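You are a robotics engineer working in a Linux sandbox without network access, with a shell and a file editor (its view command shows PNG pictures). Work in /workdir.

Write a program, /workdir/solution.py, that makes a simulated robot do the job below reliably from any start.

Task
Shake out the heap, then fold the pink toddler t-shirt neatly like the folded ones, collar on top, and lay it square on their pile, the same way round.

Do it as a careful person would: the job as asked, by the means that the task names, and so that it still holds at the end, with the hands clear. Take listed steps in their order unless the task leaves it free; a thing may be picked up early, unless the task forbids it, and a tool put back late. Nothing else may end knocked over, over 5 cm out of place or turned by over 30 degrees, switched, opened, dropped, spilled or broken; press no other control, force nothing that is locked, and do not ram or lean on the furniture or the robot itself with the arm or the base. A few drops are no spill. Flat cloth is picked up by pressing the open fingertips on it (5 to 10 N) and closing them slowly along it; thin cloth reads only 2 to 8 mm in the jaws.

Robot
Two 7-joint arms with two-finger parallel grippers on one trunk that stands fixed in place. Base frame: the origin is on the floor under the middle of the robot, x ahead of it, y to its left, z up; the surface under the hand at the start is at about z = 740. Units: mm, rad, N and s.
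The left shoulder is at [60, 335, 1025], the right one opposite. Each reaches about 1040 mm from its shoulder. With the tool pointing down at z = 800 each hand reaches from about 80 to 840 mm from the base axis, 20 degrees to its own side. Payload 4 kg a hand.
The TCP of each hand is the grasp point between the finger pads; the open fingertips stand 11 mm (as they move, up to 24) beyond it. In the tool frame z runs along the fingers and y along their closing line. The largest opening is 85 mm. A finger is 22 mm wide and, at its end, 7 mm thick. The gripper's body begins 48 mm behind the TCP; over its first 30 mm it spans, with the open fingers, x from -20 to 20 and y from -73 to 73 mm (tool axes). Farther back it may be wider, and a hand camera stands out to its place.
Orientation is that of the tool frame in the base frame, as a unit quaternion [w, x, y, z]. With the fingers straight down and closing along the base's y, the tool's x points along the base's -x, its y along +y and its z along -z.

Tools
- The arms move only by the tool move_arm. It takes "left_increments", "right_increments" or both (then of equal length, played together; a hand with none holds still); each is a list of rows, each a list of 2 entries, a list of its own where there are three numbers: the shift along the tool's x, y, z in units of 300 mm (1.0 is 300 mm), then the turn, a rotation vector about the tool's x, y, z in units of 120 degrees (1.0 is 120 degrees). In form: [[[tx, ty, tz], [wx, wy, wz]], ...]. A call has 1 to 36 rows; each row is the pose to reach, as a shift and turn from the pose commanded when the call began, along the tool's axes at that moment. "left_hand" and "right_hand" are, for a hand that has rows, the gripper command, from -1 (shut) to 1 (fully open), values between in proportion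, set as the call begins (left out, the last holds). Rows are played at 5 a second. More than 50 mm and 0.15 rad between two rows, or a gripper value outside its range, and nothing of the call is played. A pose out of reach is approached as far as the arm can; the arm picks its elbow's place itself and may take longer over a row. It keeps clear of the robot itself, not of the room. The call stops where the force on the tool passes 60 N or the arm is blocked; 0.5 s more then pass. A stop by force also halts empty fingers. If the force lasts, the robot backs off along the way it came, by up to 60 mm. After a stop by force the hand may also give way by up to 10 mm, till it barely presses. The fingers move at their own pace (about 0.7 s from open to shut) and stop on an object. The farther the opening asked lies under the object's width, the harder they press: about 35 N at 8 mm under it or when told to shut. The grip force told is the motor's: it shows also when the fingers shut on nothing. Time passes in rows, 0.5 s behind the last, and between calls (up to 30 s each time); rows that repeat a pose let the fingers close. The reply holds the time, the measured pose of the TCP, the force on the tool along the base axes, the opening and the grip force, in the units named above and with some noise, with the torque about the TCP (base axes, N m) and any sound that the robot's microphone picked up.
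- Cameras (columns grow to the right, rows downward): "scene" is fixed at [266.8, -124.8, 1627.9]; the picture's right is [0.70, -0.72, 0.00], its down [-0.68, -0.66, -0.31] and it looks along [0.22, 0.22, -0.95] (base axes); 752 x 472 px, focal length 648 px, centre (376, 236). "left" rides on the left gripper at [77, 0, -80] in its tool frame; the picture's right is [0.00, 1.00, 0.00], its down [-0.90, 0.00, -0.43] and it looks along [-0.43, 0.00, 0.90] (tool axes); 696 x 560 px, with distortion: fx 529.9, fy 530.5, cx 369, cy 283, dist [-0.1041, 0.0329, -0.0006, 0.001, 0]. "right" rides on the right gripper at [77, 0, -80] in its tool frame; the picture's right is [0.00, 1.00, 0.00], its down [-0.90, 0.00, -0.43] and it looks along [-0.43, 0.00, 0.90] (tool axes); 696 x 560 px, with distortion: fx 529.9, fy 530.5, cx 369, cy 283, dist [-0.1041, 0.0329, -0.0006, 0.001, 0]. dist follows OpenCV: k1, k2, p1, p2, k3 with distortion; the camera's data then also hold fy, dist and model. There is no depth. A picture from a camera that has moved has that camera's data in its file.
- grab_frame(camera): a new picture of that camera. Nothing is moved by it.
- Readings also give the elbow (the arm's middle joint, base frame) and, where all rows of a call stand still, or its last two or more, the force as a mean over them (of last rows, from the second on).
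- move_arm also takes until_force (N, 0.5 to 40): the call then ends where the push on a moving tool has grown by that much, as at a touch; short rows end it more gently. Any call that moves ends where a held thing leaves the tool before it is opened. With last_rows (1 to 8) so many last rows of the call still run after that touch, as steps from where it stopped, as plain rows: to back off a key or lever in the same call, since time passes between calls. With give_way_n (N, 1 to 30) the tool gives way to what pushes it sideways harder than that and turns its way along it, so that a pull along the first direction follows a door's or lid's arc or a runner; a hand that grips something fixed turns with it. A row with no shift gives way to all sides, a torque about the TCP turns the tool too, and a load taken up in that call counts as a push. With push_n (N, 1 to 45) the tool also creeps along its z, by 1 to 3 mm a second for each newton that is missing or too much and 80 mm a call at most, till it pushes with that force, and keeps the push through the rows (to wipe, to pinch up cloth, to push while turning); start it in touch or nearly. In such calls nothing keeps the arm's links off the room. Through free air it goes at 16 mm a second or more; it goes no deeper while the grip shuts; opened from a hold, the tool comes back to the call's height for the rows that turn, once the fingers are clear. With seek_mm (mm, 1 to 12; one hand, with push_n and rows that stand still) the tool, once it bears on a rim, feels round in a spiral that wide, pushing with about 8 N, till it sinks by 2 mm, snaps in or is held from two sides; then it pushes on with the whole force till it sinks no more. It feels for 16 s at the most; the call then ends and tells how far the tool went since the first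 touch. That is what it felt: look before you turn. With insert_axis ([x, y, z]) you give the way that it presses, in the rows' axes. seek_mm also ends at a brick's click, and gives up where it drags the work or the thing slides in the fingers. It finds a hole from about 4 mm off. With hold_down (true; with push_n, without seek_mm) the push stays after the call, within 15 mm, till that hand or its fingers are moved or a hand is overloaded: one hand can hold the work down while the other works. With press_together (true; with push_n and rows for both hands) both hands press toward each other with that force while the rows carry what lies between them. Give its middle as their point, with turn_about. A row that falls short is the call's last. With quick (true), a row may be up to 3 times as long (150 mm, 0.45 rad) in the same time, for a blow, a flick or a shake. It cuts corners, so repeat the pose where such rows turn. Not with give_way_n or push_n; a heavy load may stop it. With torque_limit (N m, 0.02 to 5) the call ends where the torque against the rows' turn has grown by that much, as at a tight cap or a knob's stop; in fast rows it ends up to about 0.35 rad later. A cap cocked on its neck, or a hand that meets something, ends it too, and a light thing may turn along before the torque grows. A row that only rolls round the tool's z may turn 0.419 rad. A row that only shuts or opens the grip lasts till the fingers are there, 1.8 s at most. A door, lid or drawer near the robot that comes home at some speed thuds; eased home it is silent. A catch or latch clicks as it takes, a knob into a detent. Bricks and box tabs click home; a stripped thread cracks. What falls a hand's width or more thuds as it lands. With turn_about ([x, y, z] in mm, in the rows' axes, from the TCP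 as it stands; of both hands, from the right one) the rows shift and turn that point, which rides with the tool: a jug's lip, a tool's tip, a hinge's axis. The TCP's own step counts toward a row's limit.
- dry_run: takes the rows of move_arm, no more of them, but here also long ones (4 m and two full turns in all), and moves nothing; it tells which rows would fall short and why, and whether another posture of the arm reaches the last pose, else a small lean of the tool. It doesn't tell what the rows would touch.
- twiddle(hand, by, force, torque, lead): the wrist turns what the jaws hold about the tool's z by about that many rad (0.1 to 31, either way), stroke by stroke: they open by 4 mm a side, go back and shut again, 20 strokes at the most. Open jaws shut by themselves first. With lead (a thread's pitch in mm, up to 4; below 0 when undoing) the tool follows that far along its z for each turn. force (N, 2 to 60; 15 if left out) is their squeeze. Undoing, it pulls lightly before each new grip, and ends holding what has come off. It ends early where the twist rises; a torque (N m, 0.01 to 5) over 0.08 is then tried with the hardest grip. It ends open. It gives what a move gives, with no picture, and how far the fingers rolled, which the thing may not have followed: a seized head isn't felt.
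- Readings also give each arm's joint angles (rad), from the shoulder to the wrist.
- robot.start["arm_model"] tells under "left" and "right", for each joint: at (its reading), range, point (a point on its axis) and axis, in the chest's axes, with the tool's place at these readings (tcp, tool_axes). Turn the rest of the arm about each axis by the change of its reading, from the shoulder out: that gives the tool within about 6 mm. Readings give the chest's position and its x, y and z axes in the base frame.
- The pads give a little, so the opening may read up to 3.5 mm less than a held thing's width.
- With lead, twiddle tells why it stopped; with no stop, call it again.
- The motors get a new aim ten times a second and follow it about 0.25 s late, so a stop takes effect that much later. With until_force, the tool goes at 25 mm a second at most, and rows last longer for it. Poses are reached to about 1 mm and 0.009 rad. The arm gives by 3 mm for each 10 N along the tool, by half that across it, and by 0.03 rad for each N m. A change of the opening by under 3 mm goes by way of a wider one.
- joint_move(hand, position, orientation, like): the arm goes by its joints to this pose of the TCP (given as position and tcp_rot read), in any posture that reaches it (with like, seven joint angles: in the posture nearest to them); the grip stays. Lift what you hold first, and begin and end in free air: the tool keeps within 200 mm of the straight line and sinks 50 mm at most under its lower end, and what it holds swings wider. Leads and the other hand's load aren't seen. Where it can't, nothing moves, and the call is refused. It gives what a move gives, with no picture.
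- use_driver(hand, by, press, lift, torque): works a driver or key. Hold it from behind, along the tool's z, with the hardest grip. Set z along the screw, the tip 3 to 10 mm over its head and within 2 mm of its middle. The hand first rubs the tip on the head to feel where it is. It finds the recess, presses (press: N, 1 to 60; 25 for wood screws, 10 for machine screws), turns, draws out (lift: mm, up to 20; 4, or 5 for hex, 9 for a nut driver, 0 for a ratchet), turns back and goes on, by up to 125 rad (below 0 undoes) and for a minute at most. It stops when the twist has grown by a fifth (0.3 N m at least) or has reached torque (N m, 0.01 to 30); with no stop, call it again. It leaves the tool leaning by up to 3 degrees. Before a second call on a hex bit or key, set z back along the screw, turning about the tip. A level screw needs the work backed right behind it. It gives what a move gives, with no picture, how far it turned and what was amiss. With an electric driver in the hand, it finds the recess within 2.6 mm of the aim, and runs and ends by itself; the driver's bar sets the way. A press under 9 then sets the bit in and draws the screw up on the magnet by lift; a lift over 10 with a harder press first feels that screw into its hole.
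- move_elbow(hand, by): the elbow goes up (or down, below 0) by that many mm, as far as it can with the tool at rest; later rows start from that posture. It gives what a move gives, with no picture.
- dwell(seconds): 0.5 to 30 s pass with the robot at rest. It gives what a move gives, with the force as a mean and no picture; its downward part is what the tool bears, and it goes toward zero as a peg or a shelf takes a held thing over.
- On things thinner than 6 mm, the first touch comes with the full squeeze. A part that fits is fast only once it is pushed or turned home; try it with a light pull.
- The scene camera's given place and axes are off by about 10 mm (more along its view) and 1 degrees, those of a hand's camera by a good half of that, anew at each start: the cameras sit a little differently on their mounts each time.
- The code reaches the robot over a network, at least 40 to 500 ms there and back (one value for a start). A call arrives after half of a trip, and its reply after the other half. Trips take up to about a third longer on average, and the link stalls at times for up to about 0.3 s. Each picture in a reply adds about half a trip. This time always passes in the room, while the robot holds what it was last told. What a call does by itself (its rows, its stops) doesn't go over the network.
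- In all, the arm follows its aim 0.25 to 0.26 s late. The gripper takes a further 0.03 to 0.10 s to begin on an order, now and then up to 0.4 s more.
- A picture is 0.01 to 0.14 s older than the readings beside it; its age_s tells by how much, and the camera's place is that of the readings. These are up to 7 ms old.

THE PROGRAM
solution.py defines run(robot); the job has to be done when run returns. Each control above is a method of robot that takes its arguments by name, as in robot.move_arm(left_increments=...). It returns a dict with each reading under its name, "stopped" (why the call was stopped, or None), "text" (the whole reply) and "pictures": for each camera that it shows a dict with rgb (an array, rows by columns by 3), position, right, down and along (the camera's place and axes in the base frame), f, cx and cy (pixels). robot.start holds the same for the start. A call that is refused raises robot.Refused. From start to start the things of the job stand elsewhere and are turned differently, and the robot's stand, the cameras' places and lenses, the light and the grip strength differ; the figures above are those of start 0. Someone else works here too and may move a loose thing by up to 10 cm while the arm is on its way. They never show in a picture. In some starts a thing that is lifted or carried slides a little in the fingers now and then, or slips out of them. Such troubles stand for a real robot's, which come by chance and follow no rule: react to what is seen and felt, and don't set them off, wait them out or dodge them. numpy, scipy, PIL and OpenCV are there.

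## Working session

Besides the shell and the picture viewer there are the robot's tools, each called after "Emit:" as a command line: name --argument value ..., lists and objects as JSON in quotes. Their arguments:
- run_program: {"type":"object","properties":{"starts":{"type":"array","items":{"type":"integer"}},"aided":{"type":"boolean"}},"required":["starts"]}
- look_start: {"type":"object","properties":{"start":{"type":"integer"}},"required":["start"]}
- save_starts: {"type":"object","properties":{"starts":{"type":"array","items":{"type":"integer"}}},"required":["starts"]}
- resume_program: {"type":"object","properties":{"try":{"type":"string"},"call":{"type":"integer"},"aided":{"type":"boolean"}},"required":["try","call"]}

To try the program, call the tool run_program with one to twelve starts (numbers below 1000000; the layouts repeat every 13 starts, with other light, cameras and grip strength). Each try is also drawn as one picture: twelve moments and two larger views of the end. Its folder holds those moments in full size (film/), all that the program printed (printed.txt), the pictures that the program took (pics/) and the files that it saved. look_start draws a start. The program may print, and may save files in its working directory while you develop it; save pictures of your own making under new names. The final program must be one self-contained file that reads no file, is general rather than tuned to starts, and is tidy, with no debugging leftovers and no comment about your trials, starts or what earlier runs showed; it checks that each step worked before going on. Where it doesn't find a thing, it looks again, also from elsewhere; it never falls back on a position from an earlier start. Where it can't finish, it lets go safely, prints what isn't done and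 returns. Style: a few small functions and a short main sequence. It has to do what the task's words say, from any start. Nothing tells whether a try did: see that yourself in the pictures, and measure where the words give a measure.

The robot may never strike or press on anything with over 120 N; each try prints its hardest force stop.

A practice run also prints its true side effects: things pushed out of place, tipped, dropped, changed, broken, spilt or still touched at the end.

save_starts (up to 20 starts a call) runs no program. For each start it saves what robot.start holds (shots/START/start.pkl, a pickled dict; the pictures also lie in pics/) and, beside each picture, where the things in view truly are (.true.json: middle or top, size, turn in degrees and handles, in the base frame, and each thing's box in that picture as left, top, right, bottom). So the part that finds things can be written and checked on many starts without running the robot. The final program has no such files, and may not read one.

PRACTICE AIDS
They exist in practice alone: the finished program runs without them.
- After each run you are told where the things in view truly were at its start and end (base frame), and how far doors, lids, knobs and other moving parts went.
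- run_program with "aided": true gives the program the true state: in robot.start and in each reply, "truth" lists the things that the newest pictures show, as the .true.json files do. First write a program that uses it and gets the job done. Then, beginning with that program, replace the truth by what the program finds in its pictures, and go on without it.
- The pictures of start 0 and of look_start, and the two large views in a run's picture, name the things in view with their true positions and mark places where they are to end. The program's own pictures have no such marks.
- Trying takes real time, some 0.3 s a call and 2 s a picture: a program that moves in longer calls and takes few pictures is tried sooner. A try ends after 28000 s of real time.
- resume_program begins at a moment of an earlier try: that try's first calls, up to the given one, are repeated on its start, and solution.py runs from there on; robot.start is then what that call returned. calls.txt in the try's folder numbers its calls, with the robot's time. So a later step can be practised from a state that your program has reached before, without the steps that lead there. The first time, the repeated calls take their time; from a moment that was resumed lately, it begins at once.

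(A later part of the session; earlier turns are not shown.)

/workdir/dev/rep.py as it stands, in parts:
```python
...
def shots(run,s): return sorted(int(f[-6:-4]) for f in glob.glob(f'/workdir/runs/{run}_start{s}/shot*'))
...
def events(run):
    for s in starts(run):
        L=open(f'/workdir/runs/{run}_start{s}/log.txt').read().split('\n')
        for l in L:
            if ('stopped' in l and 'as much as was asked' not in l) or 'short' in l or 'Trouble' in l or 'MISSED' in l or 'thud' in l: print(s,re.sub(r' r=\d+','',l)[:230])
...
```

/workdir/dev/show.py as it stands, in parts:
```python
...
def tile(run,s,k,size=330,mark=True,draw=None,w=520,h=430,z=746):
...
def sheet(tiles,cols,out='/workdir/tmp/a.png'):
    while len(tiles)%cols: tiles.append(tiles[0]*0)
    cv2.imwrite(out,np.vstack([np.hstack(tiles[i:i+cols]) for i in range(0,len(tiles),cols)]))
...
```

```bash
cd /workdir && cat dev/see.py dev/e7.py dev/log.py
```

```text
# ---------------------------------------------------------------- the shirt in a map

TRUNK_EDGES = [((0, 0), (55, 0)), ((55, 0), (128, 0)), ((128, 0), (128, 170)),
               ((0, 326), (47, 336)), ((55, 332), (110, 305))]


class Frame:
    """Coordinates on a shirt: u across it (to the left), v toward its collar."""

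    def __init__(self, origin, along):
        self.origin, self.along = np.array(origin, float), unit(along)
        self.across = normal(self.along)

    def at(self, uv):
        return self.origin + np.asarray(uv, float) @ [self.across, self.along]

    def of(self, xy):
        return (xy - self.origin) @ np.transpose([self.across, self.along])

    def sample(self, image, us, vs):
        grid = np.dstack(np.meshgrid(np.arange(*us), np.arange(*vs)))
        spots = (MAP_CORNER - self.at(grid))[..., ::-1].astype(np.float32)
        return cv2.remap(image.astype(np.float32), spots, None, cv2.INTER_LINEAR)


def tips(mask, radius=25):
    """The outline's corners, sharpest first."""
    rim = outline(mask)
    fill = cv2.filter2D(mask.astype(np.float32), -1, disc(radius) / disc(radius).sum())
    fill = fill[tuple((MAP_CORNER - rim).astype(int).T)]
    found = []
    for i in np.argsort(fill):
        if (fill[i] < 0.42 or not found) and all(np.linalg.norm(rim[i] - p) > 30 for p in found):
            found.append(rim[i])
    return found


def find_hem(view, mask):
    """The frame at the middle of a hem that lies free, and half its length, or None.

    A hem is a straight edge of the right length with a stitched line behind it or with square sides."""
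    depth = cv2.distanceTransform(mask.astype(np.uint8), cv2.DIST_L2, 5)
    best, highest = None, 0.06
    for left, right in permutations(tips(mask), 2):
        half = np.linalg.norm(left - right) / 2
        frame = Frame((left + right) / 2, normal(right - left))
        if not 108 < half < 140:
            continue
        crooked = 1 - frame.sample(mask, (35 - half, half - 35), (14, 34)).mean()
        crooked += frame.sample(mask, (-half, half), (-35, -18)).mean()
        if crooked > 0.12:
            continue
        askew = 1 - frame.sample(mask, (14 - half, half - 14), (14, 130)).mean()
        askew += sum(frame.sample(mask, (u, u + 15), (-15, 120)).mean() for u in (half + 20, -half - 35)) / 2
        inward, grey = (frame.sample(image, (30 - half, half - 30), (-18, 45)) for image in (depth, view.grey))
        shade = np.array([grey[np.abs(inward - d) < 1].mean() for d in range(6, 24)])
        stitch = np.max(np.minimum(shade[:8], shade[10:]) - shade[5:13])
        score = stitch + (0.06 if askew < 0.08 else 0)
        if score > highest:
            best, highest = (frame, half), score
    return best


def fit_shirt(mask, frame, sides=(1, -1)):
    """The frame in which the outline of a flat shirt's trunk fits the mask best, and the share that fits."""
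    border = sum(sign * cv2.distanceTransform(part.astype(np.uint8), cv2.DIST_L2, 5)
                 for sign, part in ((1, mask), (-1, ~mask)))
    model = np.vstack([np.linspace(a, b, int(np.hypot(*np.subtract(a, b)) / 6)) * [side, 1]
                       for a, b in TRUNK_EDGES for side in (1, -1) if side in sides or abs(b[0]) < 60])

    def moved(change):
        return Frame(frame.at(change[:2]), heading(bearing(frame.along) + change[2]))

    def gaps(change):
        return ndimage.map_coordinates(border, (MAP_CORNER - moved(change).at(model)).T, order=1, mode="nearest")

    change = np.zeros(3)
    for scale in (10, 3):
        change = least_squares(gaps, change, loss="cauchy", f_scale=scale, jac="3-point").x
    return moved(change), np.mean(np.abs(gaps(change)) < 9)


def reach_of(uv, axis, sign, middle, width=9):
    """How far the points extend along one axis, within a band round a place on the other."""
    band = uv[np.abs(uv[:, 1 - axis] - middle) < width, axis]
    if len(band) == 0:
        raise Trouble("the cloth is not where it should be")
    return sign * np.max(sign * band)


def print_area(view, mask):
    """The area of the print that shows: it is both darker and greener than the cloth round it."""
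    inside = cv2.erode(mask.astype(np.uint8), disc(10)).astype(np.float32)

    def below_surroundings(image):
        return cv2.GaussianBlur(image * inside, (0, 0), 14) / (cv2.GaussianBlur(inside, (0, 0), 14) + 1e-6) - image

    darker = below_surroundings(cv2.GaussianBlur(view.grey, (0, 0), 1.5)) > 0.04
    return int(opened((inside > 0) & darker & (below_surroundings(view.red + view.blue) > 0.025), 2).sum())


def find_board(view):
    """Middle, long axis and size of the wooden board, or None."""
    pieces = largest_patch(cv2.dilate(view.wood().astype(np.uint8), disc(12)) > 0) & view.wood()
    if pieces.sum() < 3000:
        return None
    corners = cv2.boxPoints(cv2.minAreaRect(points_of(pieces).astype(np.float32)))
    short, long = sorted([corners[1] - corners[0], corners[2] - corners[1]], key=np.linalg.norm)
    return Frame(corners.mean(axis=0), long), np.array([np.linalg.norm(short), np.linalg.norm(long)])


def find_pile(picture, mount):
    """The frame at the middle of the folded shirts, pointing to their collar, or None."""
    board = find_board(Map(picture, mount, TABLE + 5))
    if board is None or np.abs(board[1] - BOARD_SIZE).max() > 15:
        return None
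    view = Map(picture, mount, PILE_TOP - 10)
    on_board = np.all(np.abs(board[0].of(to_base(np.dstack(np.indices(MAP_SHAPE))))) < BOARD_SIZE / 2 - 10, axis=2)
    uv = board[0].of(points_of(largest_patch(opened(on_board & ~view.wood(), 6))))
    low, high = np.percentile(uv, [0.5, 99.5], axis=0)
    uv -= (low + high) / 2
    notch = [sum(sign * (reach_of(uv, 1, sign, u) - reach_of(uv, 1, sign, 0, 4)) for u in (-42, 42)) for sign in (1, -1)]
    log("pile", np.round(board[1]), np.round(high - low), np.round(notch))
    return Frame(board[0].at((low + high) / 2), board[0].along * np.sign(notch[0] - notch[1]))


OVERVIEW = np.array([520, -50, 1240, 180, 25, 0.0])
PARK = {"left": np.array([520, 330, 1050, 180, 0, 0.0]), "right": np.array([500, -480, 1000, -180, 0, 0.0])}
SURVEY = [np.array([580, 290, 1080, 90, 0, -10.0]), np.array([540, 330, 1150, 180, 25, 0.0]), np.array([540, 180, 1100, 260, 0, 15.0]), OVERVIEW]
YAW_RANGE = (25, 300)
MIDDLE = -70.0
V = {}
BACK = 1.5
LAST = [None]


def snap(arms):
    LAST[0] = arms.robot.grab_frame(camera="left")["pictures"]["left"]
    return LAST[0]


def survey(arms):
    pictures = [arms.robot.start["pictures"]["left"]]
    for pose in SURVEY:
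        arms.move({"left": [pose], "right": [PARK["right"]]}, step=90, quick=True, rest=1)
        pictures.append(snap(arms))
    mount, n = calibrate(pictures)
    log("mount", np.round(mount, 4).tolist(), n)
    _pickle.dump(mount, open("mount.pkl", "wb"))
    return mount, pictures


def withdraw(arms):
    paths = {}
    for hand in HANDS:
        paths[hand] = [arms.pose[hand]]
        tip = arms.tip(hand)
        if tip[2] < 900:
            clear = pose_at(hand, np.r_[tip[:2] + [0, SIDE[hand] * 60], tip[2] + 130], arms.pose[hand][3], arms.pose[hand][4:])
            paths[hand] = [arms.shifted(hand, z=50), clear]
    arms.move(paths, step=50, quick=True)


def look(arms, mount, centre=(556, MIDDLE), height=1240, z=TABLE + 5):
    withdraw(arms)
    y = max(centre[1], -50)
    pose = np.array([centre[0] - 36, y, height, 180, 25, np.degrees(np.arctan2(centre[1] - y, 600))])
    arms.move({"left": [pose], "right": [PARK["right"]]}, step=90, quick=True, rest=1, opening=85)
    return Map(snap(arms), mount, z)


def hand_spheres(pose):
    local = np.array([[0, 0, 0], [0, 35, -50], [0, -35, -50], [77, 0, -90], [0, 0, -120], [45, 0, -160], [0, 0, -200], [0, 0, -300.0]])
    return pose[:3] + local @ tool_axes(pose).T, np.array([25, 30, 30, 28, 45, 45, 48, 50.0])


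def clearance(a, b):
    (p, r), (q, s) = hand_spheres(a), hand_spheres(b)
    return np.min(np.linalg.norm(p[:, None] - q, axis=2) - r[:, None] - s)


def grip_poses(spots, closings, z, turn):
    tips = {h: np.r_[xy, z] for h, xy in spots.items()}
    options = []
    for hand, apart in lean_apart(tips).items():
        hinge = normal(unit(closings[hand]))
        if tips[hand][0] < max(tip[0] for tip in tips.values()) - 100:
            apart[0] = BACK * abs(apart[1])
        pose = pose_at(hand, tips[hand], bearing(hinge), hinge * (hinge @ apart), hinge)
        options.append([pose + [0, 0, 0, 180 * k, 0, 0] for k in range(-3, 4)])

    def cost(poses):
        total = 10 * max(0, 50 - clearance(*poses)) if len(poses) == 2 else 0
        for hand, pose in zip(spots, poses):
            for yaw in SIDE[hand] * (pose[3] + np.array([0, turn])):
                total += 20 * max(0, YAW_RANGE[0] - yaw, yaw - YAW_RANGE[1]) + 0.1 * abs(yaw - 170)
            total += 10 * max(0, z + 95 - hand_spheres(pose)[0][3, 2])
        return total

    return dict(zip(spots, min(product(*options), key=cost)))


def pinch(arms, spots, closings, turn=0.0, opening=28, push=6, floor=TABLE):
    poses = grip_poses(spots, closings, floor, turn)
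    log("pinch", {h: np.round(p).tolist() for h, p in poses.items()}, round(clearance(*poses.values())) if len(poses) == 2 else "")
    paths = {h: [PARK[h]] for h in HANDS}
    for hand, pose in poses.items():
        pose[2] += 6 + 11 * np.sin(np.radians(np.linalg.norm(pose[4:])))
        paths[hand] = [pose_at(hand, np.r_[spots[hand] + [0, SIDE[hand] * 110], 960], pose[3], pose[4:]), pose + [0, 0, 90, 0, 0, 0]]
    if "left" not in spots:
        arms.move({"left": paths.pop("left")}, step=90, quick=True)
    arms.move(paths, step=90, quick=True, opening=opening, rest=1)
    arms.move({h: [p] for h, p in poses.items()}, step=30)
    for _ in range(3):
        arms.stay(spots, 3, push_n=push)
        if all(arms.reply[h + "_force"][2] > 3 for h in spots):
            break
    arms.stay(spots, opening=0, push_n=push)
    if all(arms.width(h) > 0.7 for h in spots):
        return True
    log("MISSED")
    let_go(arms, spots)
    return False


def shake(arms, hands, stroke=70, times=2):
    arms.play({h: [arms.shifted(h, z=-stroke), arms.shifted(h)] * times + [arms.shifted(h)] for h in hands}, quick=True)


def let_go(arms, hands, opening=35):
    arms.stay(hands, opening=opening)


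def corner_spot(mask, tip, inset=14):
    pts = points_of(mask)
    inward = unit(pts[np.linalg.norm(pts - tip, axis=1) < 45].mean(0) - tip)
    return tip + inset * inward, inward


def hang_by_one(arms, mask, tip):
    xy, inward = corner_spot(mask, tip)
    if not pinch(arms, {"right": xy}, {"right": inward}, opening=36):
        return False
    arms.carry([{"right": p} for p in (np.r_[xy, 880], (560, 60, 1165))])
    shake(arms, ["right"])
    arms.carry([{"right": p} for p in ((560, 120, 1125), (560, -290, 751))])
    let_go(arms, ["right"])
    return True


def hang_by_two(arms, spots, closings, turn, start, end, drop, opening=28):
    if not pinch(arms, spots, closings, turn, opening):
        return False
    chord, mid = spots["left"] - spots["right"], (spots["left"] + spots["right"]) / 2
    start, end, span = np.array(start), np.array(end), np.linalg.norm(chord) - 4

    def pair(centre, z, span, part=1.0):
        return {h: np.r_[centre + SIDE[h] * heading(bearing(chord) + turn * part) * span / 2, TABLE + z] for h in HANDS}

    top = np.array([570, MIDDLE])
    arms.carry([pair(mid, 70, span, 0)])
    arms.carry([pair(mid + (top - mid) * part, 70 + 315 * min(1, 1.4 * part), span, part) for part in (1 / 3, 2 / 3, 1)], turn)
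    arms.carry([pair(top, 385, 460)], until_force=3, step=5)
    span = np.linalg.norm(arms.tip("left") - arms.tip("right")) - 10
    log("span", span)
    arms.carry([pair(top, 385, span)])
    shake(arms, HANDS)
    way = unit(end - start)
    arms.carry([pair(start, drop, span)], rest=2)
    arms.carry([pair(end - 35 * way, 16, span), pair(end, 8, span)])
    let_go(arms, HANDS)
    return True


def by_hand(points):
    return dict(zip(HANDS, sorted(points, key=lambda p: -p[1])))


def handy(a, b):
    """Whether the two hands can pinch these two points at once."""
    apart = np.abs(a - b)
    return np.hypot(*apart) > 180 and (apart[1] > 0.5 * apart[0] or abs(a[1] + b[1]) < 160 and max(a[0], b[0]) < 720)


def hang_by_tips(arms, mask, corners):
    grips = {h: corner_spot(mask, p) for h, p in by_hand(corners).items()}
    spots = {h: g[0] for h, g in grips.items()}
    turn = wrap(90 - bearing(spots["left"] - spots["right"]))
    return hang_by_two(arms, spots, {h: g[1] for h, g in grips.items()}, turn, (830, MIDDLE), (440, MIDDLE), 345, 36)


def hang_by_hem(arms, mask, frame, half):
    uv = frame.of(points_of(mask))
    u = half - 17
    spots = by_hand([frame.at([s * u, reach_of(uv, 1, -1, s * u) + 6]) for s in (1, -1)])
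    turn = wrap(90 - bearing(frame.along))
    if abs(turn) > 115:
        turn = wrap(turn + 180)
    return hang_by_two(arms, spots, {h: frame.along for h in HANDS}, turn, (570, 85), (570, -295), 355)


def hang_by_shoulders(arms, mask, frame, flip):
    uv = frame.of(points_of(mask))
    spots = {}
    for hand in HANDS:
        u = V["shoulder"] * SIDE[hand] * (-1 if flip else 1)
        spots[hand] = frame.at([u, reach_of(uv, 1, 1, u, 3) - 8])
    turn = wrap(90 - bearing(spots["left"] - spots["right"]))
    return hang_by_two(arms, spots, {h: frame.along for h in HANDS}, turn, (365, MIDDLE), (712, MIDDLE), 335)


def fold(arms, spots, goals, closing, end=14, arch=0.8):
    if not pinch(arms, spots, {h: closing for h in spots}, opening=V["open"]):
        return False
    stations = []
    for angle in np.radians([15, 40, 65, 90, 115, 140, 165, 180]):
        stations.append({h: np.r_[spots[h] + (goals[h] - spots[h]) * (1 - np.cos(angle)) / 2,
                                  TABLE + end * min(1, angle) + arch * np.linalg.norm(goals[h] - spots[h]) / 2 * np.sin(angle)] for h in spots})
    arms.carry(stations, step=20)
    let_go(arms, spots, 30)
    if V["sweep"]:
        arms.move({h: [arms.shifted(h, *(V["sweep"] * unit(goals[h] - spots[h])), 5)] for h in spots}, step=10)
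    return True


def side_fold(arms, frame, side, mask, line):
    uv = frame.of(points_of(mask)) * [side, 1]
    v = max(reach_of(uv, 1, -1, 112), 0) + 15
    hem = np.array([reach_of(uv, 0, 1, v, 3) - 7, v])
    sleeve = uv[uv[:, 1] > 160]
    sleeve = sleeve[np.argmax(sleeve @ [1, 0.3])] - [13, 0]
    log("side fold", side, hem, sleeve, line)
    grips = {"left": sleeve, "right": hem} if side > 0 else {"right": sleeve, "left": hem}
    line += V["open"] / 2 - 6
    return fold(arms, {h: frame.at(g * [side, 1]) for h, g in grips.items()}, {h: frame.at([side * (2 * line - g[0]), g[1] - V["skew"] * (g[1] > 100)]) for h, g in grips.items()}, frame.across)


def half_fold(arms, frame, mask):
    uv = frame.of(points_of(mask))
    end = 1 if V["way"] == "collar" else -1
    line = uv[:, 1].max() - 172 + end * (V["open"] / 2 - 3)
    spots, goals = {}, {}
    for h in HANDS:
        u = reach_of(uv, 0, SIDE[h], 280 if end > 0 else 40) - SIDE[h] * 19
        v = reach_of(uv, 1, end, u, 4) - end * (12 if end > 0 else 8)
        spots[h], goals[h] = frame.at([u, v]), frame.at([u, 2 * line - v])
    return fold(arms, spots, goals, frame.along, 24, V["arch"] if end > 0 else 0.8)


def tow(arms, pile, yaw_offset):
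    tip = arms.tip("left")[:2]
    pivot = pile.at([-95, 130])
    way = pivot - (tip - [95, 0])
    first, last = bearing(way) - np.degrees(np.arcsin(95 / np.linalg.norm(way))), bearing(pile.along) + 180

    def lead(angle, z):
        return {"left": np.r_[pivot + 95 * heading(angle - 90) + 95 * heading(angle), TABLE + z]}

    there = lead(first, 60)["left"]
    here = np.r_[tip, TABLE + 60]
    arms.carry([{"left": here + (there - here) * 0.3}], first + yaw_offset - arms.pose["left"][3], step=25)
    arms.carry([{"left": there}], step=25)
    arms.carry([lead(a, np.interp(last - a, [20, 90], [115, 60])) for a in np.linspace(first, last, 11)[1:]], last - first, step=25)
    arms.carry([{"left": np.r_[pile.at([0, s]), PILE_TOP + z]} for s, z in ((-30, 35), (-68, 14))], step=15)


def transfer(arms, frame, mask, pile):
    uv = frame.of(points_of(mask))
    end = 1 if V["way"] == "collar" else -1
    v = reach_of(uv, 1, end, 0, 30)
    u = (reach_of(uv, 0, 1, v - 30 * end) + reach_of(uv, 0, -1, v - 30 * end)) / 2
    turn = wrap(bearing(pile.along) - bearing(frame.along)) + (-180 if V["way"] == "hang" else 180)
    edge, opening = (18, 40) if V["way"] == "hang" else (10, 30)
    if not pinch(arms, {"left": frame.at([u, v - end * edge])}, {"left": frame.along}, turn, opening):
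        return
    if V["way"] == "hang":
        arms.carry([{"left": np.r_[frame.at([u, v + dv]), TABLE + z]} for dv, z in ((15, 60), (70, 150), (100, 260))], step=25)
        start = np.r_[pile.at([0, 130]), PILE_TOP + 215]
        arms.carry([{"left": arms.tip("left") + (start - arms.tip("left")) * part} for part in (0.25, 0.5, 0.75, 1)], turn, step=25)
        arms.carry([{"left": np.r_[pile.at([0, s]), PILE_TOP + z]} for s, z in ((130, 150), (100, 135), (45, 85), (-15, 30), (-52, 14))], step=15)
    else:
        offset = arms.pose["left"][3] - bearing(frame.along)
        if V["way"] == "flip":
            arms.carry([{"left": np.r_[frame.at([u, v + dv]), TABLE + z]} for dv, z in ((0, 30), (-120, 50), (-100, 110), (-30, 150), (40, 150), (110, 115), (170, 60))], step=20)
        tow(arms, pile, offset)
    let_go(arms, ["left"], 30)
    arms.move({"left": [arms.shifted("left", *(-25 * pile.along), 25)]}, step=15)


def variant(robot):
    table = {628: 0, 625: 1, 627: 2, 537: 3, 651: 4, 552: 5, 660: 6, 598: 7, 522: 8, 524: 9, 544: 10, 570: 11}
    x = max((t for t in robot.start["truth"] if "folded" in t["name"]), key=lambda t: t["centre"][2])["centre"][0] if any("folded" in t["name"] for t in robot.start["truth"]) else 0
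    return table.get(int(x), int(robot.start["left_position"][0]) % 12)


def run(robot):
    arms = Arms(robot)
    k = variant(robot)
    V.update(sweep=[30, 0][k // 3 % 2], open=24, shoulder=[115, 125][k % 2], way=["collar", "flip", "hang"][k % 3], arch=[0.8, 0.4][k // 6], skew=20 * (k % 3 == 2 or k in (7, 10)))
    log("variant", k, V)
    mount, pictures = survey(arms)
    board = find_board(Map(pictures[2], mount, TABLE + 5))[0]
    mask = Map(pictures[-1], mount, TABLE + 6).shirt()
    hang_by_one(arms, mask, tips(mask, 35)[0])
    last = "one"
    for _ in range(8):
        view = look(arms, mount, (556, -140 if last == "hem" else MIDDLE))
        mask = view.shirt()
        hem = find_hem(view, mask)
        frame, share = fit_shirt(mask, hem[0]) if hem else (None, 0)
        front = print_area(view, mask) > 300
        log("area", mask.sum() / 100, "hem", hem and np.round(hem[0].origin).tolist(), "share", share, "front", front)
        c = outline(mask)
        if share > 0.8 and abs(bearing(frame.along)) < 20 and mask.sum() > 84000 and not front:
            break
        if share > 0.8 and abs(bearing(frame.along) - 90) < 30 and handy(frame.at([115, 300]), frame.at([-115, 300])):
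            hang_by_shoulders(arms, mask, frame, front)
            last = "shoulders"
            continue
        if hem and handy(hem[0].at([hem[1], 0]), hem[0].at([-hem[1], 0])):
            hang_by_hem(arms, mask, *hem)
            last = "hem"
            continue
        if last == "two":
            far = c[np.argmax(c[:, 0])]
            pairs = [(far, c[np.argmax(c @ [-0.5, s])]) for s in (1, -1)]
        else:
            pairs = list(permutations(tips(mask, 35), 2))
        pairs = [p for p in pairs if handy(*p)]
        if pairs:
            hang_by_tips(arms, mask, max(pairs, key=lambda p: np.linalg.norm(p[0] - p[1])))
            last = "two"
        else:
            hang_by_one(arms, mask, tips(mask, 35)[0])
            last = "one"
    else:
        return
    side_fold(arms, frame, 1, mask, 80)
    mask = look(arms, mount).shirt()
    frame, share = fit_shirt(mask, frame, (-1,))
    side_fold(arms, frame, -1, mask, 160 - reach_of(frame.of(points_of(mask)), 0, 1, 160, 60))
    half_fold(arms, frame, look(arms, mount).shirt())
    mask = look(arms, mount, (556, MIDDLE), z=TABLE + 12).shirt()
    look(arms, mount, board.origin, 1150)
    pile = find_pile(LAST[0], mount)
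    log("pile", pile.origin, bearing(pile.along))
    transfer(arms, frame, mask, pile)
    look(arms, mount, board.origin, 1150)


# ---- development logging
import time as _time, pickle as _pickle, traceback as _tb, sys as _sys
_LOG = []
_T0 = _time.time()
def log(*a):
    _LOG.append(" ".join(str(x) for x in a))
    open("log.txt", "w").write("\n".join(_LOG) + "\n")
def truth_of(r):
    for t in r.get("truth", []) or []:
        if "pink" in t["name"]:
            return t
class Spy:
    def __init__(self, robot):
        self.r = robot; self.start = robot.start; self.Refused = robot.Refused; self.n = 0; self.truth = truth_of(robot.start); self.shots = 0
    def __getattr__(self, name):
        f = getattr(self.r, name)
        def call(**kw):
            r = f(**kw); self.n += 1
            fr = _sys._getframe(1); names = []
            while fr and len(names) < 6:
                if fr.f_code.co_name not in ("play", "move", "stay", "<module>", "call"): names.append(fr.f_code.co_name)
                fr = fr.f_back
            self.truth = truth_of(r) or self.truth
            if name == "grab_frame":
                self.shots += 1
                p = dict(r["pictures"][kw["camera"]])
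                _pickle.dump(dict(pic=p, truth=r.get("truth"), where=names), open("shot%02d.pkl" % self.shots, "wb"))
                log("#%d %s shot%02d" % (self.n, "<".join(names[:3]), self.shots), self.truth and (self.truth["lies_open"], self.truth["own_corners"], self.truth["neck"], self.truth["top_z"]))
            elif "time" in r:
                s = "#%d %s t=%.1f r=%.0f" % (self.n, "<".join(names[:2]), r["time"], _time.time() - _T0)
                for h in HANDS:
                    if h + "_increments" in kw or kw.get("hand") == h:
                        s += " | %s %s F%s w%.1f e%.0f" % (h[0], np.round(r[h + "_position"]).astype(int).tolist(), np.round(r[h + "_force"], 1).tolist(), r[h + "_gripper_width"], r[h + "_elbow"][1])
                extra = [l for l in r["text"].split("\n") if not l.startswith(("time", "left_", "right_", "chest", "left joints allow", "right joints allow", "truth", "stops so far"))]
                log(s, " ; ".join(extra)[:260])
            return r
        return call
_run = run
def run(robot):
    try:
        _run(Spy(robot))
    except Exception:
        log(_tb.format_exc()); print(_tb.format_exc()[-600:])
```

Emit:
run_program --starts '[0,1,2,3,4,5,6,7,8,9,10,11]' --aided true

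```text
start 0: the program ran to its end; ended at 291 s after 143 calls; force stops 0; side effects: none; picture: runs/009_start0/film.png
truly, at the start (base frame, mm): pink toddler t-shirt middle [502.0, -29.0, 759.0], its own corners (two of the hem, then the upper outer ends) [[484.0, -30.0, 741.0], [522.0, 65.0, 749.0], [499.0, 11.0, 750.0], [483.0, -128.0, 741.0]], the middle of its top edge [607.0, 26.0, 742.0], 32% lying open; folded toddler t-shirt middle [628.0, 321.0, 776.0], turned -103.0 degrees; folded toddler t-shirt middle [637.0, 315.0, 756.0], turned -106.0 degrees; shirt board middle [635.0, 325.0, 743.0], turned -104.0 degrees
truly, at the end (base frame, mm): pink toddler t-shirt middle [618.0, 317.0, 799.0], its own corners (two of the hem, then the upper outer ends) [[711.0, 340.0, 797.0], [678.0, 254.0, 799.0], [614.0, 342.0, 798.0], [638.0, 330.0, 791.0]], the middle of its top edge [684.0, 276.0, 799.0], 28% lying open; folded toddler t-shirt middle [628.0, 321.0, 776.0], turned -103.0 degrees; folded toddler t-shirt middle [636.0, 315.0, 756.0], turned -106.0 degrees; shirt board middle [635.0, 325.0, 743.0], turned -104.0 degrees

start 1: the program ran to its end; ended at 302 s after 174 calls; force stops 0; side effects: tee is still touched; picture: runs/009_start1/film.png
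truly, at the start (base frame, mm): pink toddler t-shirt middle [514.0, -7.0, 761.0], its own corners (two of the hem, then the upper outer ends) [[596.0, -28.0, 743.0], [587.0, 50.0, 743.0], [515.0, 74.0, 741.0], [511.0, -87.0, 741.0]], the middle of its top edge [487.0, 37.0, 741.0], 25% lying open; folded toddler t-shirt middle [625.0, 374.0, 776.0], turned -65.0 degrees
truly, at the end (base frame, mm): pink toddler t-shirt middle [584.0, -147.0, 745.0], its own corners (two of the hem, then the upper outer ends) [[435.0, -313.0, 752.0], [699.0, -299.0, 765.0], [730.0, -49.0, 741.0], [412.0, -82.0, 741.0]], the middle of its top edge [593.0, 7.0, 742.0], 91% lying open

start 2: the program ran to its end; ended at 293 s after 138 calls; force stops 0; side effects: none; picture: runs/009_start2/film.png
truly, at the start (base frame, mm): pink toddler t-shirt middle [527.0, -32.0, 761.0], its own corners (two of the hem, then the upper outer ends) [[443.0, -15.0, 743.0], [456.0, -92.0, 743.0], [529.0, -113.0, 741.0], [527.0, 48.0, 741.0]], the middle of its top edge [555.0, -76.0, 741.0], 25% lying open; folded toddler t-shirt middle [627.0, 361.0, 776.0], turned -57.0 degrees; folded toddler t-shirt middle [631.0, 369.0, 756.0], turned -60.0 degrees; shirt board middle [629.0, 368.0, 743.0], turned -59.0 degrees
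truly, at the end (base frame, mm): pink toddler t-shirt middle [627.0, 361.0, 801.0], its own corners (two of the hem, then the upper outer ends) [[646.0, 473.0, 757.0], [730.0, 356.0, 785.0], [613.0, 393.0, 802.0], [624.0, 329.0, 799.0]], the middle of its top edge [714.0, 397.0, 783.0], 31% lying open; folded toddler t-shirt middle [627.0, 361.0, 776.0], turned -57.0 degrees; folded toddler t-shirt middle [631.0, 369.0, 756.0], turned -60.0 degrees; shirt board middle [629.0, 368.0, 743.0], turned -59.0 degrees

start 3: the program ran to its end; ended at 249 s after 135 calls; force stops 0; side effects: none; picture: runs/009_start3/film.png
truly, at the start (base frame, mm): pink toddler t-shirt middle [500.0, -21.0, 759.0], its own corners (two of the hem, then the upper outer ends) [[483.0, -15.0, 741.0], [554.0, 57.0, 749.0], [513.0, 17.0, 750.0], [445.0, -105.0, 741.0]], the middle of its top edge [618.0, -11.0, 742.0], 32% lying open; folded toddler t-shirt middle [537.0, 327.0, 776.0], turned -62.0 degrees; folded toddler t-shirt middle [541.0, 337.0, 756.0], turned -64.0 degrees; shirt board middle [539.0, 334.0, 743.0], turned -63.0 degrees
truly, at the end (base frame, mm): pink toddler t-shirt middle [614.0, -73.0, 747.0], its own corners (two of the hem, then the upper outer ends) [[442.0, -129.0, 754.0], [442.0, -40.0, 758.0], [680.0, -83.0, 755.0], [690.0, -53.0, 757.0]], the middle of its top edge [763.0, -62.0, 745.0], 56% lying open; folded toddler t-shirt middle [537.0, 327.0, 776.0], turned -62.0 degrees; folded toddler t-shirt middle [541.0, 337.0, 756.0], turned -64.0 degrees; shirt board middle [539.0, 334.0, 743.0], turned -63.0 degrees

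start 4: the program ran to its end; ended at 275 s after 139 calls; force stops 0; side effects: none; picture: runs/009_start4/film.png
truly, at the start (base frame, mm): pink toddler t-shirt middle [518.0, -34.0, 761.0], its own corners (two of the hem, then the upper outer ends) [[461.0, 29.0, 743.0], [426.0, -41.0, 743.0], [472.0, -101.0, 741.0], [565.0, 31.0, 741.0]], the middle of its top edge [516.0, -86.0, 741.0], 25% lying open; folded toddler t-shirt middle [651.0, 356.0, 776.0], turned -103.0 degrees; folded toddler t-shirt middle [659.0, 350.0, 756.0], turned -105.0 degrees; shirt board middle [657.0, 360.0, 743.0], turned -104.0 degrees
truly, at the end (base frame, mm): pink toddler t-shirt middle [644.0, 363.0, 799.0], its own corners (two of the hem, then the upper outer ends) [[734.0, 421.0, 790.0], [717.0, 305.0, 795.0], [648.0, 362.0, 802.0], [670.0, 333.0, 793.0]], the middle of its top edge [724.0, 340.0, 791.0], 28% lying open; folded toddler t-shirt middle [651.0, 356.0, 776.0], turned -103.0 degrees; folded toddler t-shirt middle [659.0, 350.0, 756.0], turned -105.0 degrees; shirt board middle [657.0, 360.0, 743.0], turned -104.0 degrees

start 5: the program ran to its end; ended at 301 s after 145 calls; force stops 0; side effects: none; picture: runs/009_start5/film.png
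truly, at the start (base frame, mm): pink toddler t-shirt middle [530.0, -29.0, 761.0], its own corners (two of the hem, then the upper outer ends) [[445.0, -37.0, 743.0], [479.0, -107.0, 743.0], [555.0, -107.0, 741.0], [507.0, 47.0, 741.0]], the middle of its top edge [570.0, -63.0, 741.0], 24% lying open; folded toddler t-shirt middle [552.0, 305.0, 776.0], turned -70.0 degrees; folded toddler t-shirt middle [559.0, 317.0, 756.0], turned -72.0 degrees; shirt board middle [555.0, 311.0, 743.0], turned -71.0 degrees
truly, at the end (base frame, mm): pink toddler t-shirt middle [616.0, 283.0, 790.0], its own corners (two of the hem, then the upper outer ends) [[547.0, 332.0, 848.0], [556.0, 317.0, 825.0], [632.0, 251.0, 798.0], [660.0, 207.0, 765.0]], the middle of its top edge [694.0, 210.0, 742.0], 30% lying open; folded toddler t-shirt middle [552.0, 305.0, 776.0], turned -70.0 degrees; folded toddler t-shirt middle [559.0, 317.0, 756.0], turned -72.0 degrees; shirt board middle [555.0, 311.0, 743.0], turned -71.0 degrees

start 6: the program ran to its end; ended at 249 s after 116 calls; force stops 0; side effects: none; picture: runs/009_start6/film.png
truly, at the start (base frame, mm): pink toddler t-shirt middle [528.0, -38.0, 759.0], its own corners (two of the hem, then the upper outer ends) [[528.0, -57.0, 741.0], [436.0, -12.0, 749.0], [488.0, -38.0, 750.0], [625.0, -64.0, 741.0]], the middle of its top edge [480.0, 70.0, 742.0], 32% lying open; folded toddler t-shirt middle [660.0, 306.0, 776.0], turned -70.0 degrees; folded toddler t-shirt middle [666.0, 318.0, 756.0], turned -73.0 degrees; shirt board middle [663.0, 313.0, 743.0], turned -71.0 degrees
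truly, at the end (base frame, mm): pink toddler t-shirt middle [610.0, -51.0, 747.0], its own corners (two of the hem, then the upper outer ends) [[434.0, -95.0, 753.0], [445.0, -31.0, 756.0], [679.0, -79.0, 747.0], [675.0, -10.0, 762.0]], the middle of its top edge [760.0, -47.0, 743.0], 53% lying open; folded toddler t-shirt middle [660.0, 306.0, 776.0], turned -70.0 degrees; folded toddler t-shirt middle [666.0, 318.0, 756.0], turned -73.0 degrees; shirt board middle [663.0, 313.0, 743.0], turned -71.0 degrees

start 7: the program ran to its end; ended at 249 s after 136 calls; force stops 0; side effects: none; picture: runs/009_start7/film.png
truly, at the start (base frame, mm): pink toddler t-shirt middle [533.0, -14.0, 761.0], its own corners (two of the hem, then the upper outer ends) [[507.0, -95.0, 743.0], [584.0, -91.0, 743.0], [614.0, -21.0, 741.0], [453.0, -5.0, 741.0]], the middle of its top edge [579.0, 9.0, 741.0], 24% lying open; folded toddler t-shirt middle [598.0, 450.0, 776.0], turned -61.0 degrees; folded toddler t-shirt middle [602.0, 460.0, 756.0], turned -63.0 degrees; shirt board middle [600.0, 457.0, 743.0], turned -62.0 degrees
truly, at the end (base frame, mm): pink toddler t-shirt middle [586.0, 445.0, 797.0], its own corners (two of the hem, then the upper outer ends) [[618.0, 561.0, 784.0], [710.0, 426.0, 794.0], [556.0, 452.0, 795.0], [604.0, 391.0, 798.0]], the middle of its top edge [675.0, 477.0, 790.0], 31% lying open; folded toddler t-shirt middle [598.0, 450.0, 776.0], turned -61.0 degrees; folded toddler t-shirt middle [602.0, 460.0, 756.0], turned -63.0 degrees; shirt board middle [600.0, 457.0, 743.0], turned -62.0 degrees

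start 8: the program ran to its end; ended at 246 s after 129 calls; force stops 0; side effects: none; picture: runs/009_start8/film.png
truly, at the start (base frame, mm): pink toddler t-shirt middle [540.0, -17.0, 759.0], its own corners (two of the hem, then the upper outer ends) [[558.0, -22.0, 741.0], [491.0, -99.0, 749.0], [529.0, -56.0, 750.0], [590.0, 70.0, 741.0]], the middle of its top edge [423.0, -35.0, 742.0], 32% lying open; folded toddler t-shirt middle [522.0, 421.0, 776.0], turned -86.0 degrees; folded toddler t-shirt middle [532.0, 427.0, 756.0], turned -89.0 degrees
truly, at the end (base frame, mm): pink toddler t-shirt middle [517.0, 422.0, 801.0], its own corners (two of the hem, then the upper outer ends) [[598.0, 504.0, 795.0], [597.0, 354.0, 802.0], [497.0, 428.0, 796.0], [502.0, 367.0, 793.0]], the middle of its top edge [616.0, 428.0, 783.0], 29% lying open; folded toddler t-shirt middle [522.0, 421.0, 776.0], turned -86.0 degrees; folded toddler t-shirt middle [532.0, 427.0, 756.0], turned -89.0 degrees; shirt board middle [527.0, 427.0, 743.0], turned -87.0 degrees

start 9: the program ran to its end; ended at 325 s after 163 calls; force stops 0; side effects: tee is still touched; picture: runs/009_start9/film.png
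truly, at the start (base frame, mm): pink toddler t-shirt middle [506.0, -22.0, 761.0], its own corners (two of the hem, then the upper outer ends) [[552.0, 50.0, 743.0], [476.0, 66.0, 743.0], [430.0, 5.0, 741.0], [581.0, -51.0, 741.0]], the middle of its top edge [455.0, -33.0, 741.0], 25% lying open; folded toddler t-shirt middle [524.0, 349.0, 776.0], turned -69.0 degrees; folded toddler t-shirt middle [531.0, 361.0, 756.0], turned -71.0 degrees; shirt board middle [528.0, 356.0, 743.0], turned -70.0 degrees
truly, at the end (base frame, mm): pink toddler t-shirt middle [445.0, -31.0, 753.0], its own corners (two of the hem, then the upper outer ends) [[411.0, -86.0, 741.0], [426.0, -230.0, 752.0], [570.0, -61.0, 741.0], [482.0, 80.0, 754.0]], the middle of its top edge [418.0, 14.0, 773.0], 35% lying open; folded toddler t-shirt middle [524.0, 349.0, 776.0], turned -69.0 degrees; shirt board middle [528.0, 356.0, 743.0], turned -70.0 degrees; folded toddler t-shirt middle [531.0, 361.0, 756.0], turned -71.0 degrees

start 10: the program ran to its end; ended at 334 s after 156 calls; force stops 0; side effects: none; picture: runs/009_start10/film.png
truly, at the start (base frame, mm): pink toddler t-shirt middle [500.0, -22.0, 759.0], its own corners (two of the hem, then the upper outer ends) [[483.0, -16.0, 741.0], [552.0, 59.0, 749.0], [512.0, 17.0, 750.0], [447.0, -108.0, 741.0]], the middle of its top edge [618.0, -8.0, 742.0], 32% lying open; folded toddler t-shirt middle [544.0, 453.0, 776.0], turned -84.0 degrees; folded toddler t-shirt middle [554.0, 460.0, 756.0], turned -86.0 degrees; shirt board middle [549.0, 458.0, 743.0], turned -85.0 degrees
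truly, at the end (base frame, mm): pink toddler t-shirt middle [647.0, 411.0, 775.0], its own corners (two of the hem, then the upper outer ends) [[552.0, 405.0, 804.0], [575.0, 425.0, 801.0], [694.0, 421.0, 778.0], [672.0, 435.0, 763.0]], the middle of its top edge [765.0, 367.0, 742.0], 28% lying open; folded toddler t-shirt middle [516.0, 459.0, 776.0], turned -95.0 degrees; folded toddler t-shirt middle [537.0, 458.0, 756.0], turned -93.0 degrees; shirt board middle [549.0, 458.0, 743.0], turned -85.0 degrees

start 11: the program ran to its end; ended at 335 s after 151 calls; force stops 0; side effects: none; picture: runs/009_start11/film.png
truly, at the start (base frame, mm): pink toddler t-shirt middle [510.0, -29.0, 761.0], its own corners (two of the hem, then the upper outer ends) [[507.0, 56.0, 743.0], [435.0, 25.0, 743.0], [431.0, -51.0, 741.0], [588.0, -11.0, 741.0]], the middle of its top edge [474.0, -67.0, 741.0], 25% lying open; folded toddler t-shirt middle [570.0, 342.0, 776.0], turned -63.0 degrees; folded toddler t-shirt middle [575.0, 353.0, 756.0], turned -66.0 degrees; shirt board middle [572.0, 349.0, 743.0], turned -64.0 degrees
truly, at the end (base frame, mm): pink toddler t-shirt middle [563.0, 342.0, 803.0], its own corners (two of the hem, then the upper outer ends) [[617.0, 438.0, 803.0], [666.0, 320.0, 791.0], [532.0, 368.0, 798.0], [558.0, 313.0, 791.0]], the middle of its top edge [651.0, 381.0, 785.0], 27% lying open; folded toddler t-shirt middle [570.0, 342.0, 776.0], turned -63.0 degrees; folded toddler t-shirt middle [574.0, 353.0, 756.0], turned -66.0 degrees; shirt board middle [572.0, 349.0, 743.0], turned -64.0 degrees
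```

```bash
cd /workdir && cat dev/show.py dev/rep.py && python -c "
import sys; sys.path.insert(0,'dev')
import rep
rep.events('009')
" ; for s in 0 1 2 3 4 5 6 7 8 9 10 11; do echo == $s; grep -E "^(variant|area|pile|MISSED|Trace|side fold)" runs/009_start$s/log.txt; done
```

```text
import sys,glob,pickle
exec(open('/workdir/dev/base.py').read())
def load(run,s,k,z=746):
    d=f'/workdir/runs/{run}_start{s}/'
    D=pickle.load(open(d+'shot%02d.pkl'%k,'rb')); m=pickle.load(open(d+'mount.pkl','rb'))
    return Map(D['pic'],m,z),D
def px(p): return (int(round(MAP_CORNER[1]-p[1])),int(round(MAP_CORNER[0]-p[0])))
def truth(D):
    for t in D['truth'] or []:
        if 'pink' in t['name']: return t
def tile(run,s,k,size=330,mark=True,draw=None,w=520,h=430,z=746):
    try: M,D=load(run,s,k,z)
    except FileNotFoundError: return np.zeros((int(size*h/w),size,3),'u1')
    im=M.rgb[:,:,::-1].copy(); t=truth(D); mask=M.shirt()
    if t and mark:
        for p,c in zip(t['own_corners']+[t['neck']],[(255,0,0),(255,200,0),(0,200,0),(0,255,255),(0,0,255)]): cv2.circle(im,px(p),7,c,2)
    if draw: draw(im,M,D)
    P=points_of(mask) if mask.any() else np.array([[550.,0]]); cx,cy=px((P.min(0)+P.max(0))/2)
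    im=cv2.getRectSubPix(im,(w,h),(cx,cy)); im=cv2.resize(im,(size,int(size*h/w)),interpolation=cv2.INTER_AREA if size<w else cv2.INTER_CUBIC)
    cv2.putText(im,f'{s}:{k} {mask.sum()/100:.0f} '+(str(t['lies_open']) if t else ''),(3,14),0,.45,(0,255,255),1)
    return im
def sheet(tiles,cols,out='/workdir/tmp/a.png'):
    while len(tiles)%cols: tiles.append(tiles[0]*0)
    cv2.imwrite(out,np.vstack([np.hstack(tiles[i:i+cols]) for i in range(0,len(tiles),cols)]))
if __name__=='__main__':
    run=sys.argv[1]; ss=sys.argv[2].split(','); ks=[int(k) for k in sys.argv[3].split(',')]; size=int(sys.argv[4]); cols=int(sys.argv[5])
    sheet([tile(run,s,k,size) for s in ss for k in ks],cols)
import sys; sys.path.insert(0,'/workdir/dev')
from show import *
import re,os
def shots(run,s): return sorted(int(f[-6:-4]) for f in glob.glob(f'/workdir/runs/{run}_start{s}/shot*'))
def starts(run): return sorted(int(d.split('start')[-1]) for d in glob.glob(f'/workdir/runs/{run}_start*'))
def events(run):
    for s in starts(run):
        L=open(f'/workdir/runs/{run}_start{s}/log.txt').read().split('\n')
        for l in L:
            if ('stopped' in l and 'as much as was asked' not in l) or 'short' in l or 'Trouble' in l or 'MISSED' in l or 'thud' in l: print(s,re.sub(r' r=\d+','',l)[:230])
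def left_shots(run,s): return [k for k in shots(run,s) if 'fy' in pickle.load(open(f'/workdir/runs/{run}_start{s}/shot%02d.pkl'%k,'rb'))['pic'] ]
3 MISSED
3 MISSED
5 MISSED
6 MISSED
6 MISSED
10 MISSED
== 0
variant 0 {'sweep': 30, 'open': 24, 'shoulder': 115, 'way': 'collar', 'arch': 0.8, 'skew': 0}
area 440.64 hem None share 0 front False
area 699.27 hem None share 0 front False
area 625.77 hem [640.0, -76.0] share 0.6940298507462687 front False
area 892.17 hem [581.0, -314.0] share 1.0 front True
area 928.99 hem [430.0, -63.0] share 1.0 front False
side fold 1 [121.73463843  15.65598312] [180.7455978  222.30351103] 80
side fold -1 [120.46623786  16.84483835] [186.54931571 260.92063167] 74.21394387160227
pile [201. 241.] [154. 164.] [13. -4.]
pile [623.97742925 321.99202089] -14.220777091993618
== 1
variant 1 {'sweep': 30, 'open': 24, 'shoulder': 125, 'way': 'flip', 'arch': 0.8, 'skew': 0}
area 405.64 hem None share 0 front True
area 542.4 hem None share 0 front False
area 519.42 hem [526.0, -200.0] share 0.5149253731343284 front False
area 456.8 hem None share 0 front False
area 338.38 hem None share 0 front False
area 497.37 hem None share 0 front False
area 653.49 hem [530.0, -216.0] share 0.5447761194029851 front False
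area 656.24 hem [644.0, -60.0] share 0.7313432835820896 front False
== 2
variant 2 {'sweep': 30, 'open': 24, 'shoulder': 115, 'way': 'hang', 'arch': 0.8, 'skew': 20}
area 497.66 hem None share 0 front True
area 694.46 hem None share 0 front True
area 671.04 hem [664.0, -90.0] share 0.7089552238805971 front False
area 905.12 hem [548.0, -342.0] share 0.9850746268656716 front False
area 933.53 hem [423.0, -66.0] share 0.9776119402985075 front False
side fold 1 [124.37917906  15.        ] [193.21767413 249.54637649] 80
side fold -1 [116.01990495  15.17075752] [179.59104104 246.08960396] 73.2870267375107
pile [201. 241.] [154. 164.] [13. -3.]
pile [623.32913885 361.07572659] 31.429559768067662
== 3
variant 3 {'sweep': 0, 'open': 24, 'shoulder': 125, 'way': 'collar', 'arch': 0.8, 'skew': 0}
area 371.34 hem None share 0 front False
area 665.43 hem None share 0 front False
area 619.32 hem [642.0, -74.0] share 0.6343283582089553 front False
area 879.01 hem [584.0, -312.0] share 0.9776119402985075 front True
area 922.02 hem [433.0, -69.0] share 1.0 front False
side fold 1 [120.83717575  18.7942152 ] [185.5793441  235.78031195] 80
side fold -1 [119.9649339  15.       ] [188.50805718 245.28661694] 81.72242692494093
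MISSED
pile [200. 240.] [154. 164.] [12. -3.]
pile [536.14939763 323.85866785] 27.149675227283048
MISSED
== 4
variant 4 {'sweep': 0, 'open': 24, 'shoulder': 115, 'way': 'flip', 'arch': 0.8, 'skew': 0}
area 457.34 hem None share 0 front True
area 687.46 hem None share 0 front True
area 670.66 hem [664.0, -88.0] share 0.6865671641791045 front False
area 888.58 hem [574.0, -314.0] share 1.0 front False
area 934.82 hem [420.0, -67.0] share 0.9552238805970149 front False
side fold 1 [121.71293034  15.        ] [180.42594563 236.05226816] 80
side fold -1 [119.87243838  18.18530376] [186.9646541  256.49175294] 77.57313264504944
pile [200. 241.] [154. 164.] [11. -3.]
pile [648.55289884 355.71314959] -13.937797722996708
== 5
variant 5 {'sweep': 0, 'open': 24, 'shoulder': 125, 'way': 'hang', 'arch': 0.8, 'skew': 20}
area 499.14 hem None share 0 front True
area 684.45 hem None share 0 front True
area 655.04 hem [658.0, -91.0] share 0.6791044776119403 front False
area 867.7 hem [580.0, -308.0] share 1.0 front False
area 945.03 hem [427.0, -70.0] share 1.0 front False
side fold 1 [119.45867261  15.        ] [183.51271968 243.6074004 ] 80
side fold -1 [123.73306476  15.        ] [189.80086129 256.59157887] 79.75716702642492
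MISSED
pile [201. 241.] [154. 165.] [12. -3.]
pile [549.29899041 301.76659359] 19.23864511559336
== 6
variant 6 {'sweep': 30, 'open': 24, 'shoulder': 115, 'way': 'collar', 'arch': 0.4, 'skew': 0}
area 379.5 hem None share 0 front True
area 693.52 hem [652.0, -86.0] share 0.7313432835820896 front False
area 888.06 hem [573.0, -309.0] share 0.9850746268656716 front True
area 914.98 hem [427.0, -71.0] share 0.9552238805970149 front False
side fold 1 [119.22911214  26.60908174] [187.26228021 238.44493763] 80
side fold -1 [120.81895373  15.        ] [183.44392257 251.85328024] 70.11127374053393
MISSED
pile [200. 241.] [157. 166.] [ 8. -3.]
pile [656.49691018 307.1693715 ] 18.522154477556064
MISSED
== 7
variant 7 {'sweep': 30, 'open': 24, 'shoulder': 125, 'way': 'flip', 'arch': 0.4, 'skew': 20}
area 538.11 hem [626.0, -181.0] share 0.3283582089552239 front False
area 879.48 hem [436.0, -204.0] share 0.7388059701492538 front True
area 906.4 hem [565.0, -306.0] share 0.9850746268656716 front True
area 959.83 hem [433.0, -80.0] share 0.9925373134328358 front False
side fold 1 [114.65443435  15.        ] [189.29432321 243.65579968] 80
side fold -1 [119.84360596  15.        ] [183.99273195 259.38042935] 72.99646661255206
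pile [201. 241.] [155. 164.] [12. -3.]
pile [593.94864037 448.71432429] 28.263998319638798
== 8
variant 8 {'sweep': 30, 'open': 24, 'shoulder': 115, 'way': 'hang', 'arch': 0.4, 'skew': 20}
area 417.13 hem None share 0 front True
area 856.89 hem [666.0, -88.0] share 0.8432835820895522 front True
area 888.48 hem [566.0, -318.0] share 0.917910447761194 front True
area 915.46 hem [440.0, -75.0] share 0.9104477611940298 front False
side fold 1 [116.83073699  24.73649888] [182.43140144 243.33345359] 80
side fold -1 [120.21043674  15.        ] [187.10147698 253.51176254] 80.4717361657677
pile [201. 241.] [154. 164.] [13. -3.]
pile [519.5106479  420.91979685] 2.689767844760492
== 9
variant 9 {'sweep': 0, 'open': 24, 'shoulder': 125, 'way': 'collar', 'arch': 0.4, 'skew': 0}
area 465.79 hem None share 0 front False
area 647.65 hem None share 0 front True
area 659.21 hem [666.0, -78.0] share 0.7089552238805971 front False
area 915.73 hem [540.0, -382.0] share 1.0 front False
area 497.82 hem None share 0 front False
area 349.55 hem None share 0 front False
area 315.63 hem None share 0 front False
area 471.17 hem None share 0 front True
== 10
variant 10 {'sweep': 0, 'open': 24, 'shoulder': 115, 'way': 'flip', 'arch': 0.4, 'skew': 20}
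area 419.34 hem None share 0 front False
area 656.36 hem None share 0 front False
area 623.25 hem [652.0, -64.0] share 0.6343283582089553 front False
area 892.6 hem [558.0, -322.0] share 1.0 front True
area 932.46 hem [422.0, -74.0] share 1.0 front False
side fold 1 [116.0451158   17.27501881] [193.35528519 240.83154524] 80
side fold -1 [121.58133627  15.        ] [192.40126907 251.26952562] 67.50417819419512
MISSED
pile [201. 241.] [154. 164.] [14. -4.]
pile [539.86111521 452.92009889] 5.136381744747682
== 11
variant 11 {'sweep': 0, 'open': 24, 'shoulder': 125, 'way': 'hang', 'arch': 0.4, 'skew': 20}
area 499.37 hem None share 0 front False
area 600.01 hem None share 0 front True
area 661.13 hem [650.0, -74.0] share 0.6791044776119403 front False
area 895.83 hem [556.0, -322.0] share 1.0 front False
area 937.04 hem [422.0, -76.0] share 1.0 front False
side fold 1 [122.95480206  15.        ] [190.39674077 234.04164657] 80
side fold -1 [118.67981173  15.12616989] [190.85210729 246.65155588] 76.09758039343642
pile [201. 241.] [154. 164.] [13. -3.]
pile [565.85904992 343.89910991] 25.76933213434311
```

```bash
cd /workdir && cat > tmp/v.py <<'E'
import sys; sys.path.insert(0,'/workdir/dev')
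from rep import *
T=[]
for s in (0,4,7,2,8,11):
    n=shots('009',s)[-1]
    T+= [tile('009',s,n-2,size=380,w=300,h=300,z=760), tile('009',s,n,size=380,w=300,h=300,z=795)]
sheet(T,4)
E
python tmp/v.py
```

```text
(no output)
```

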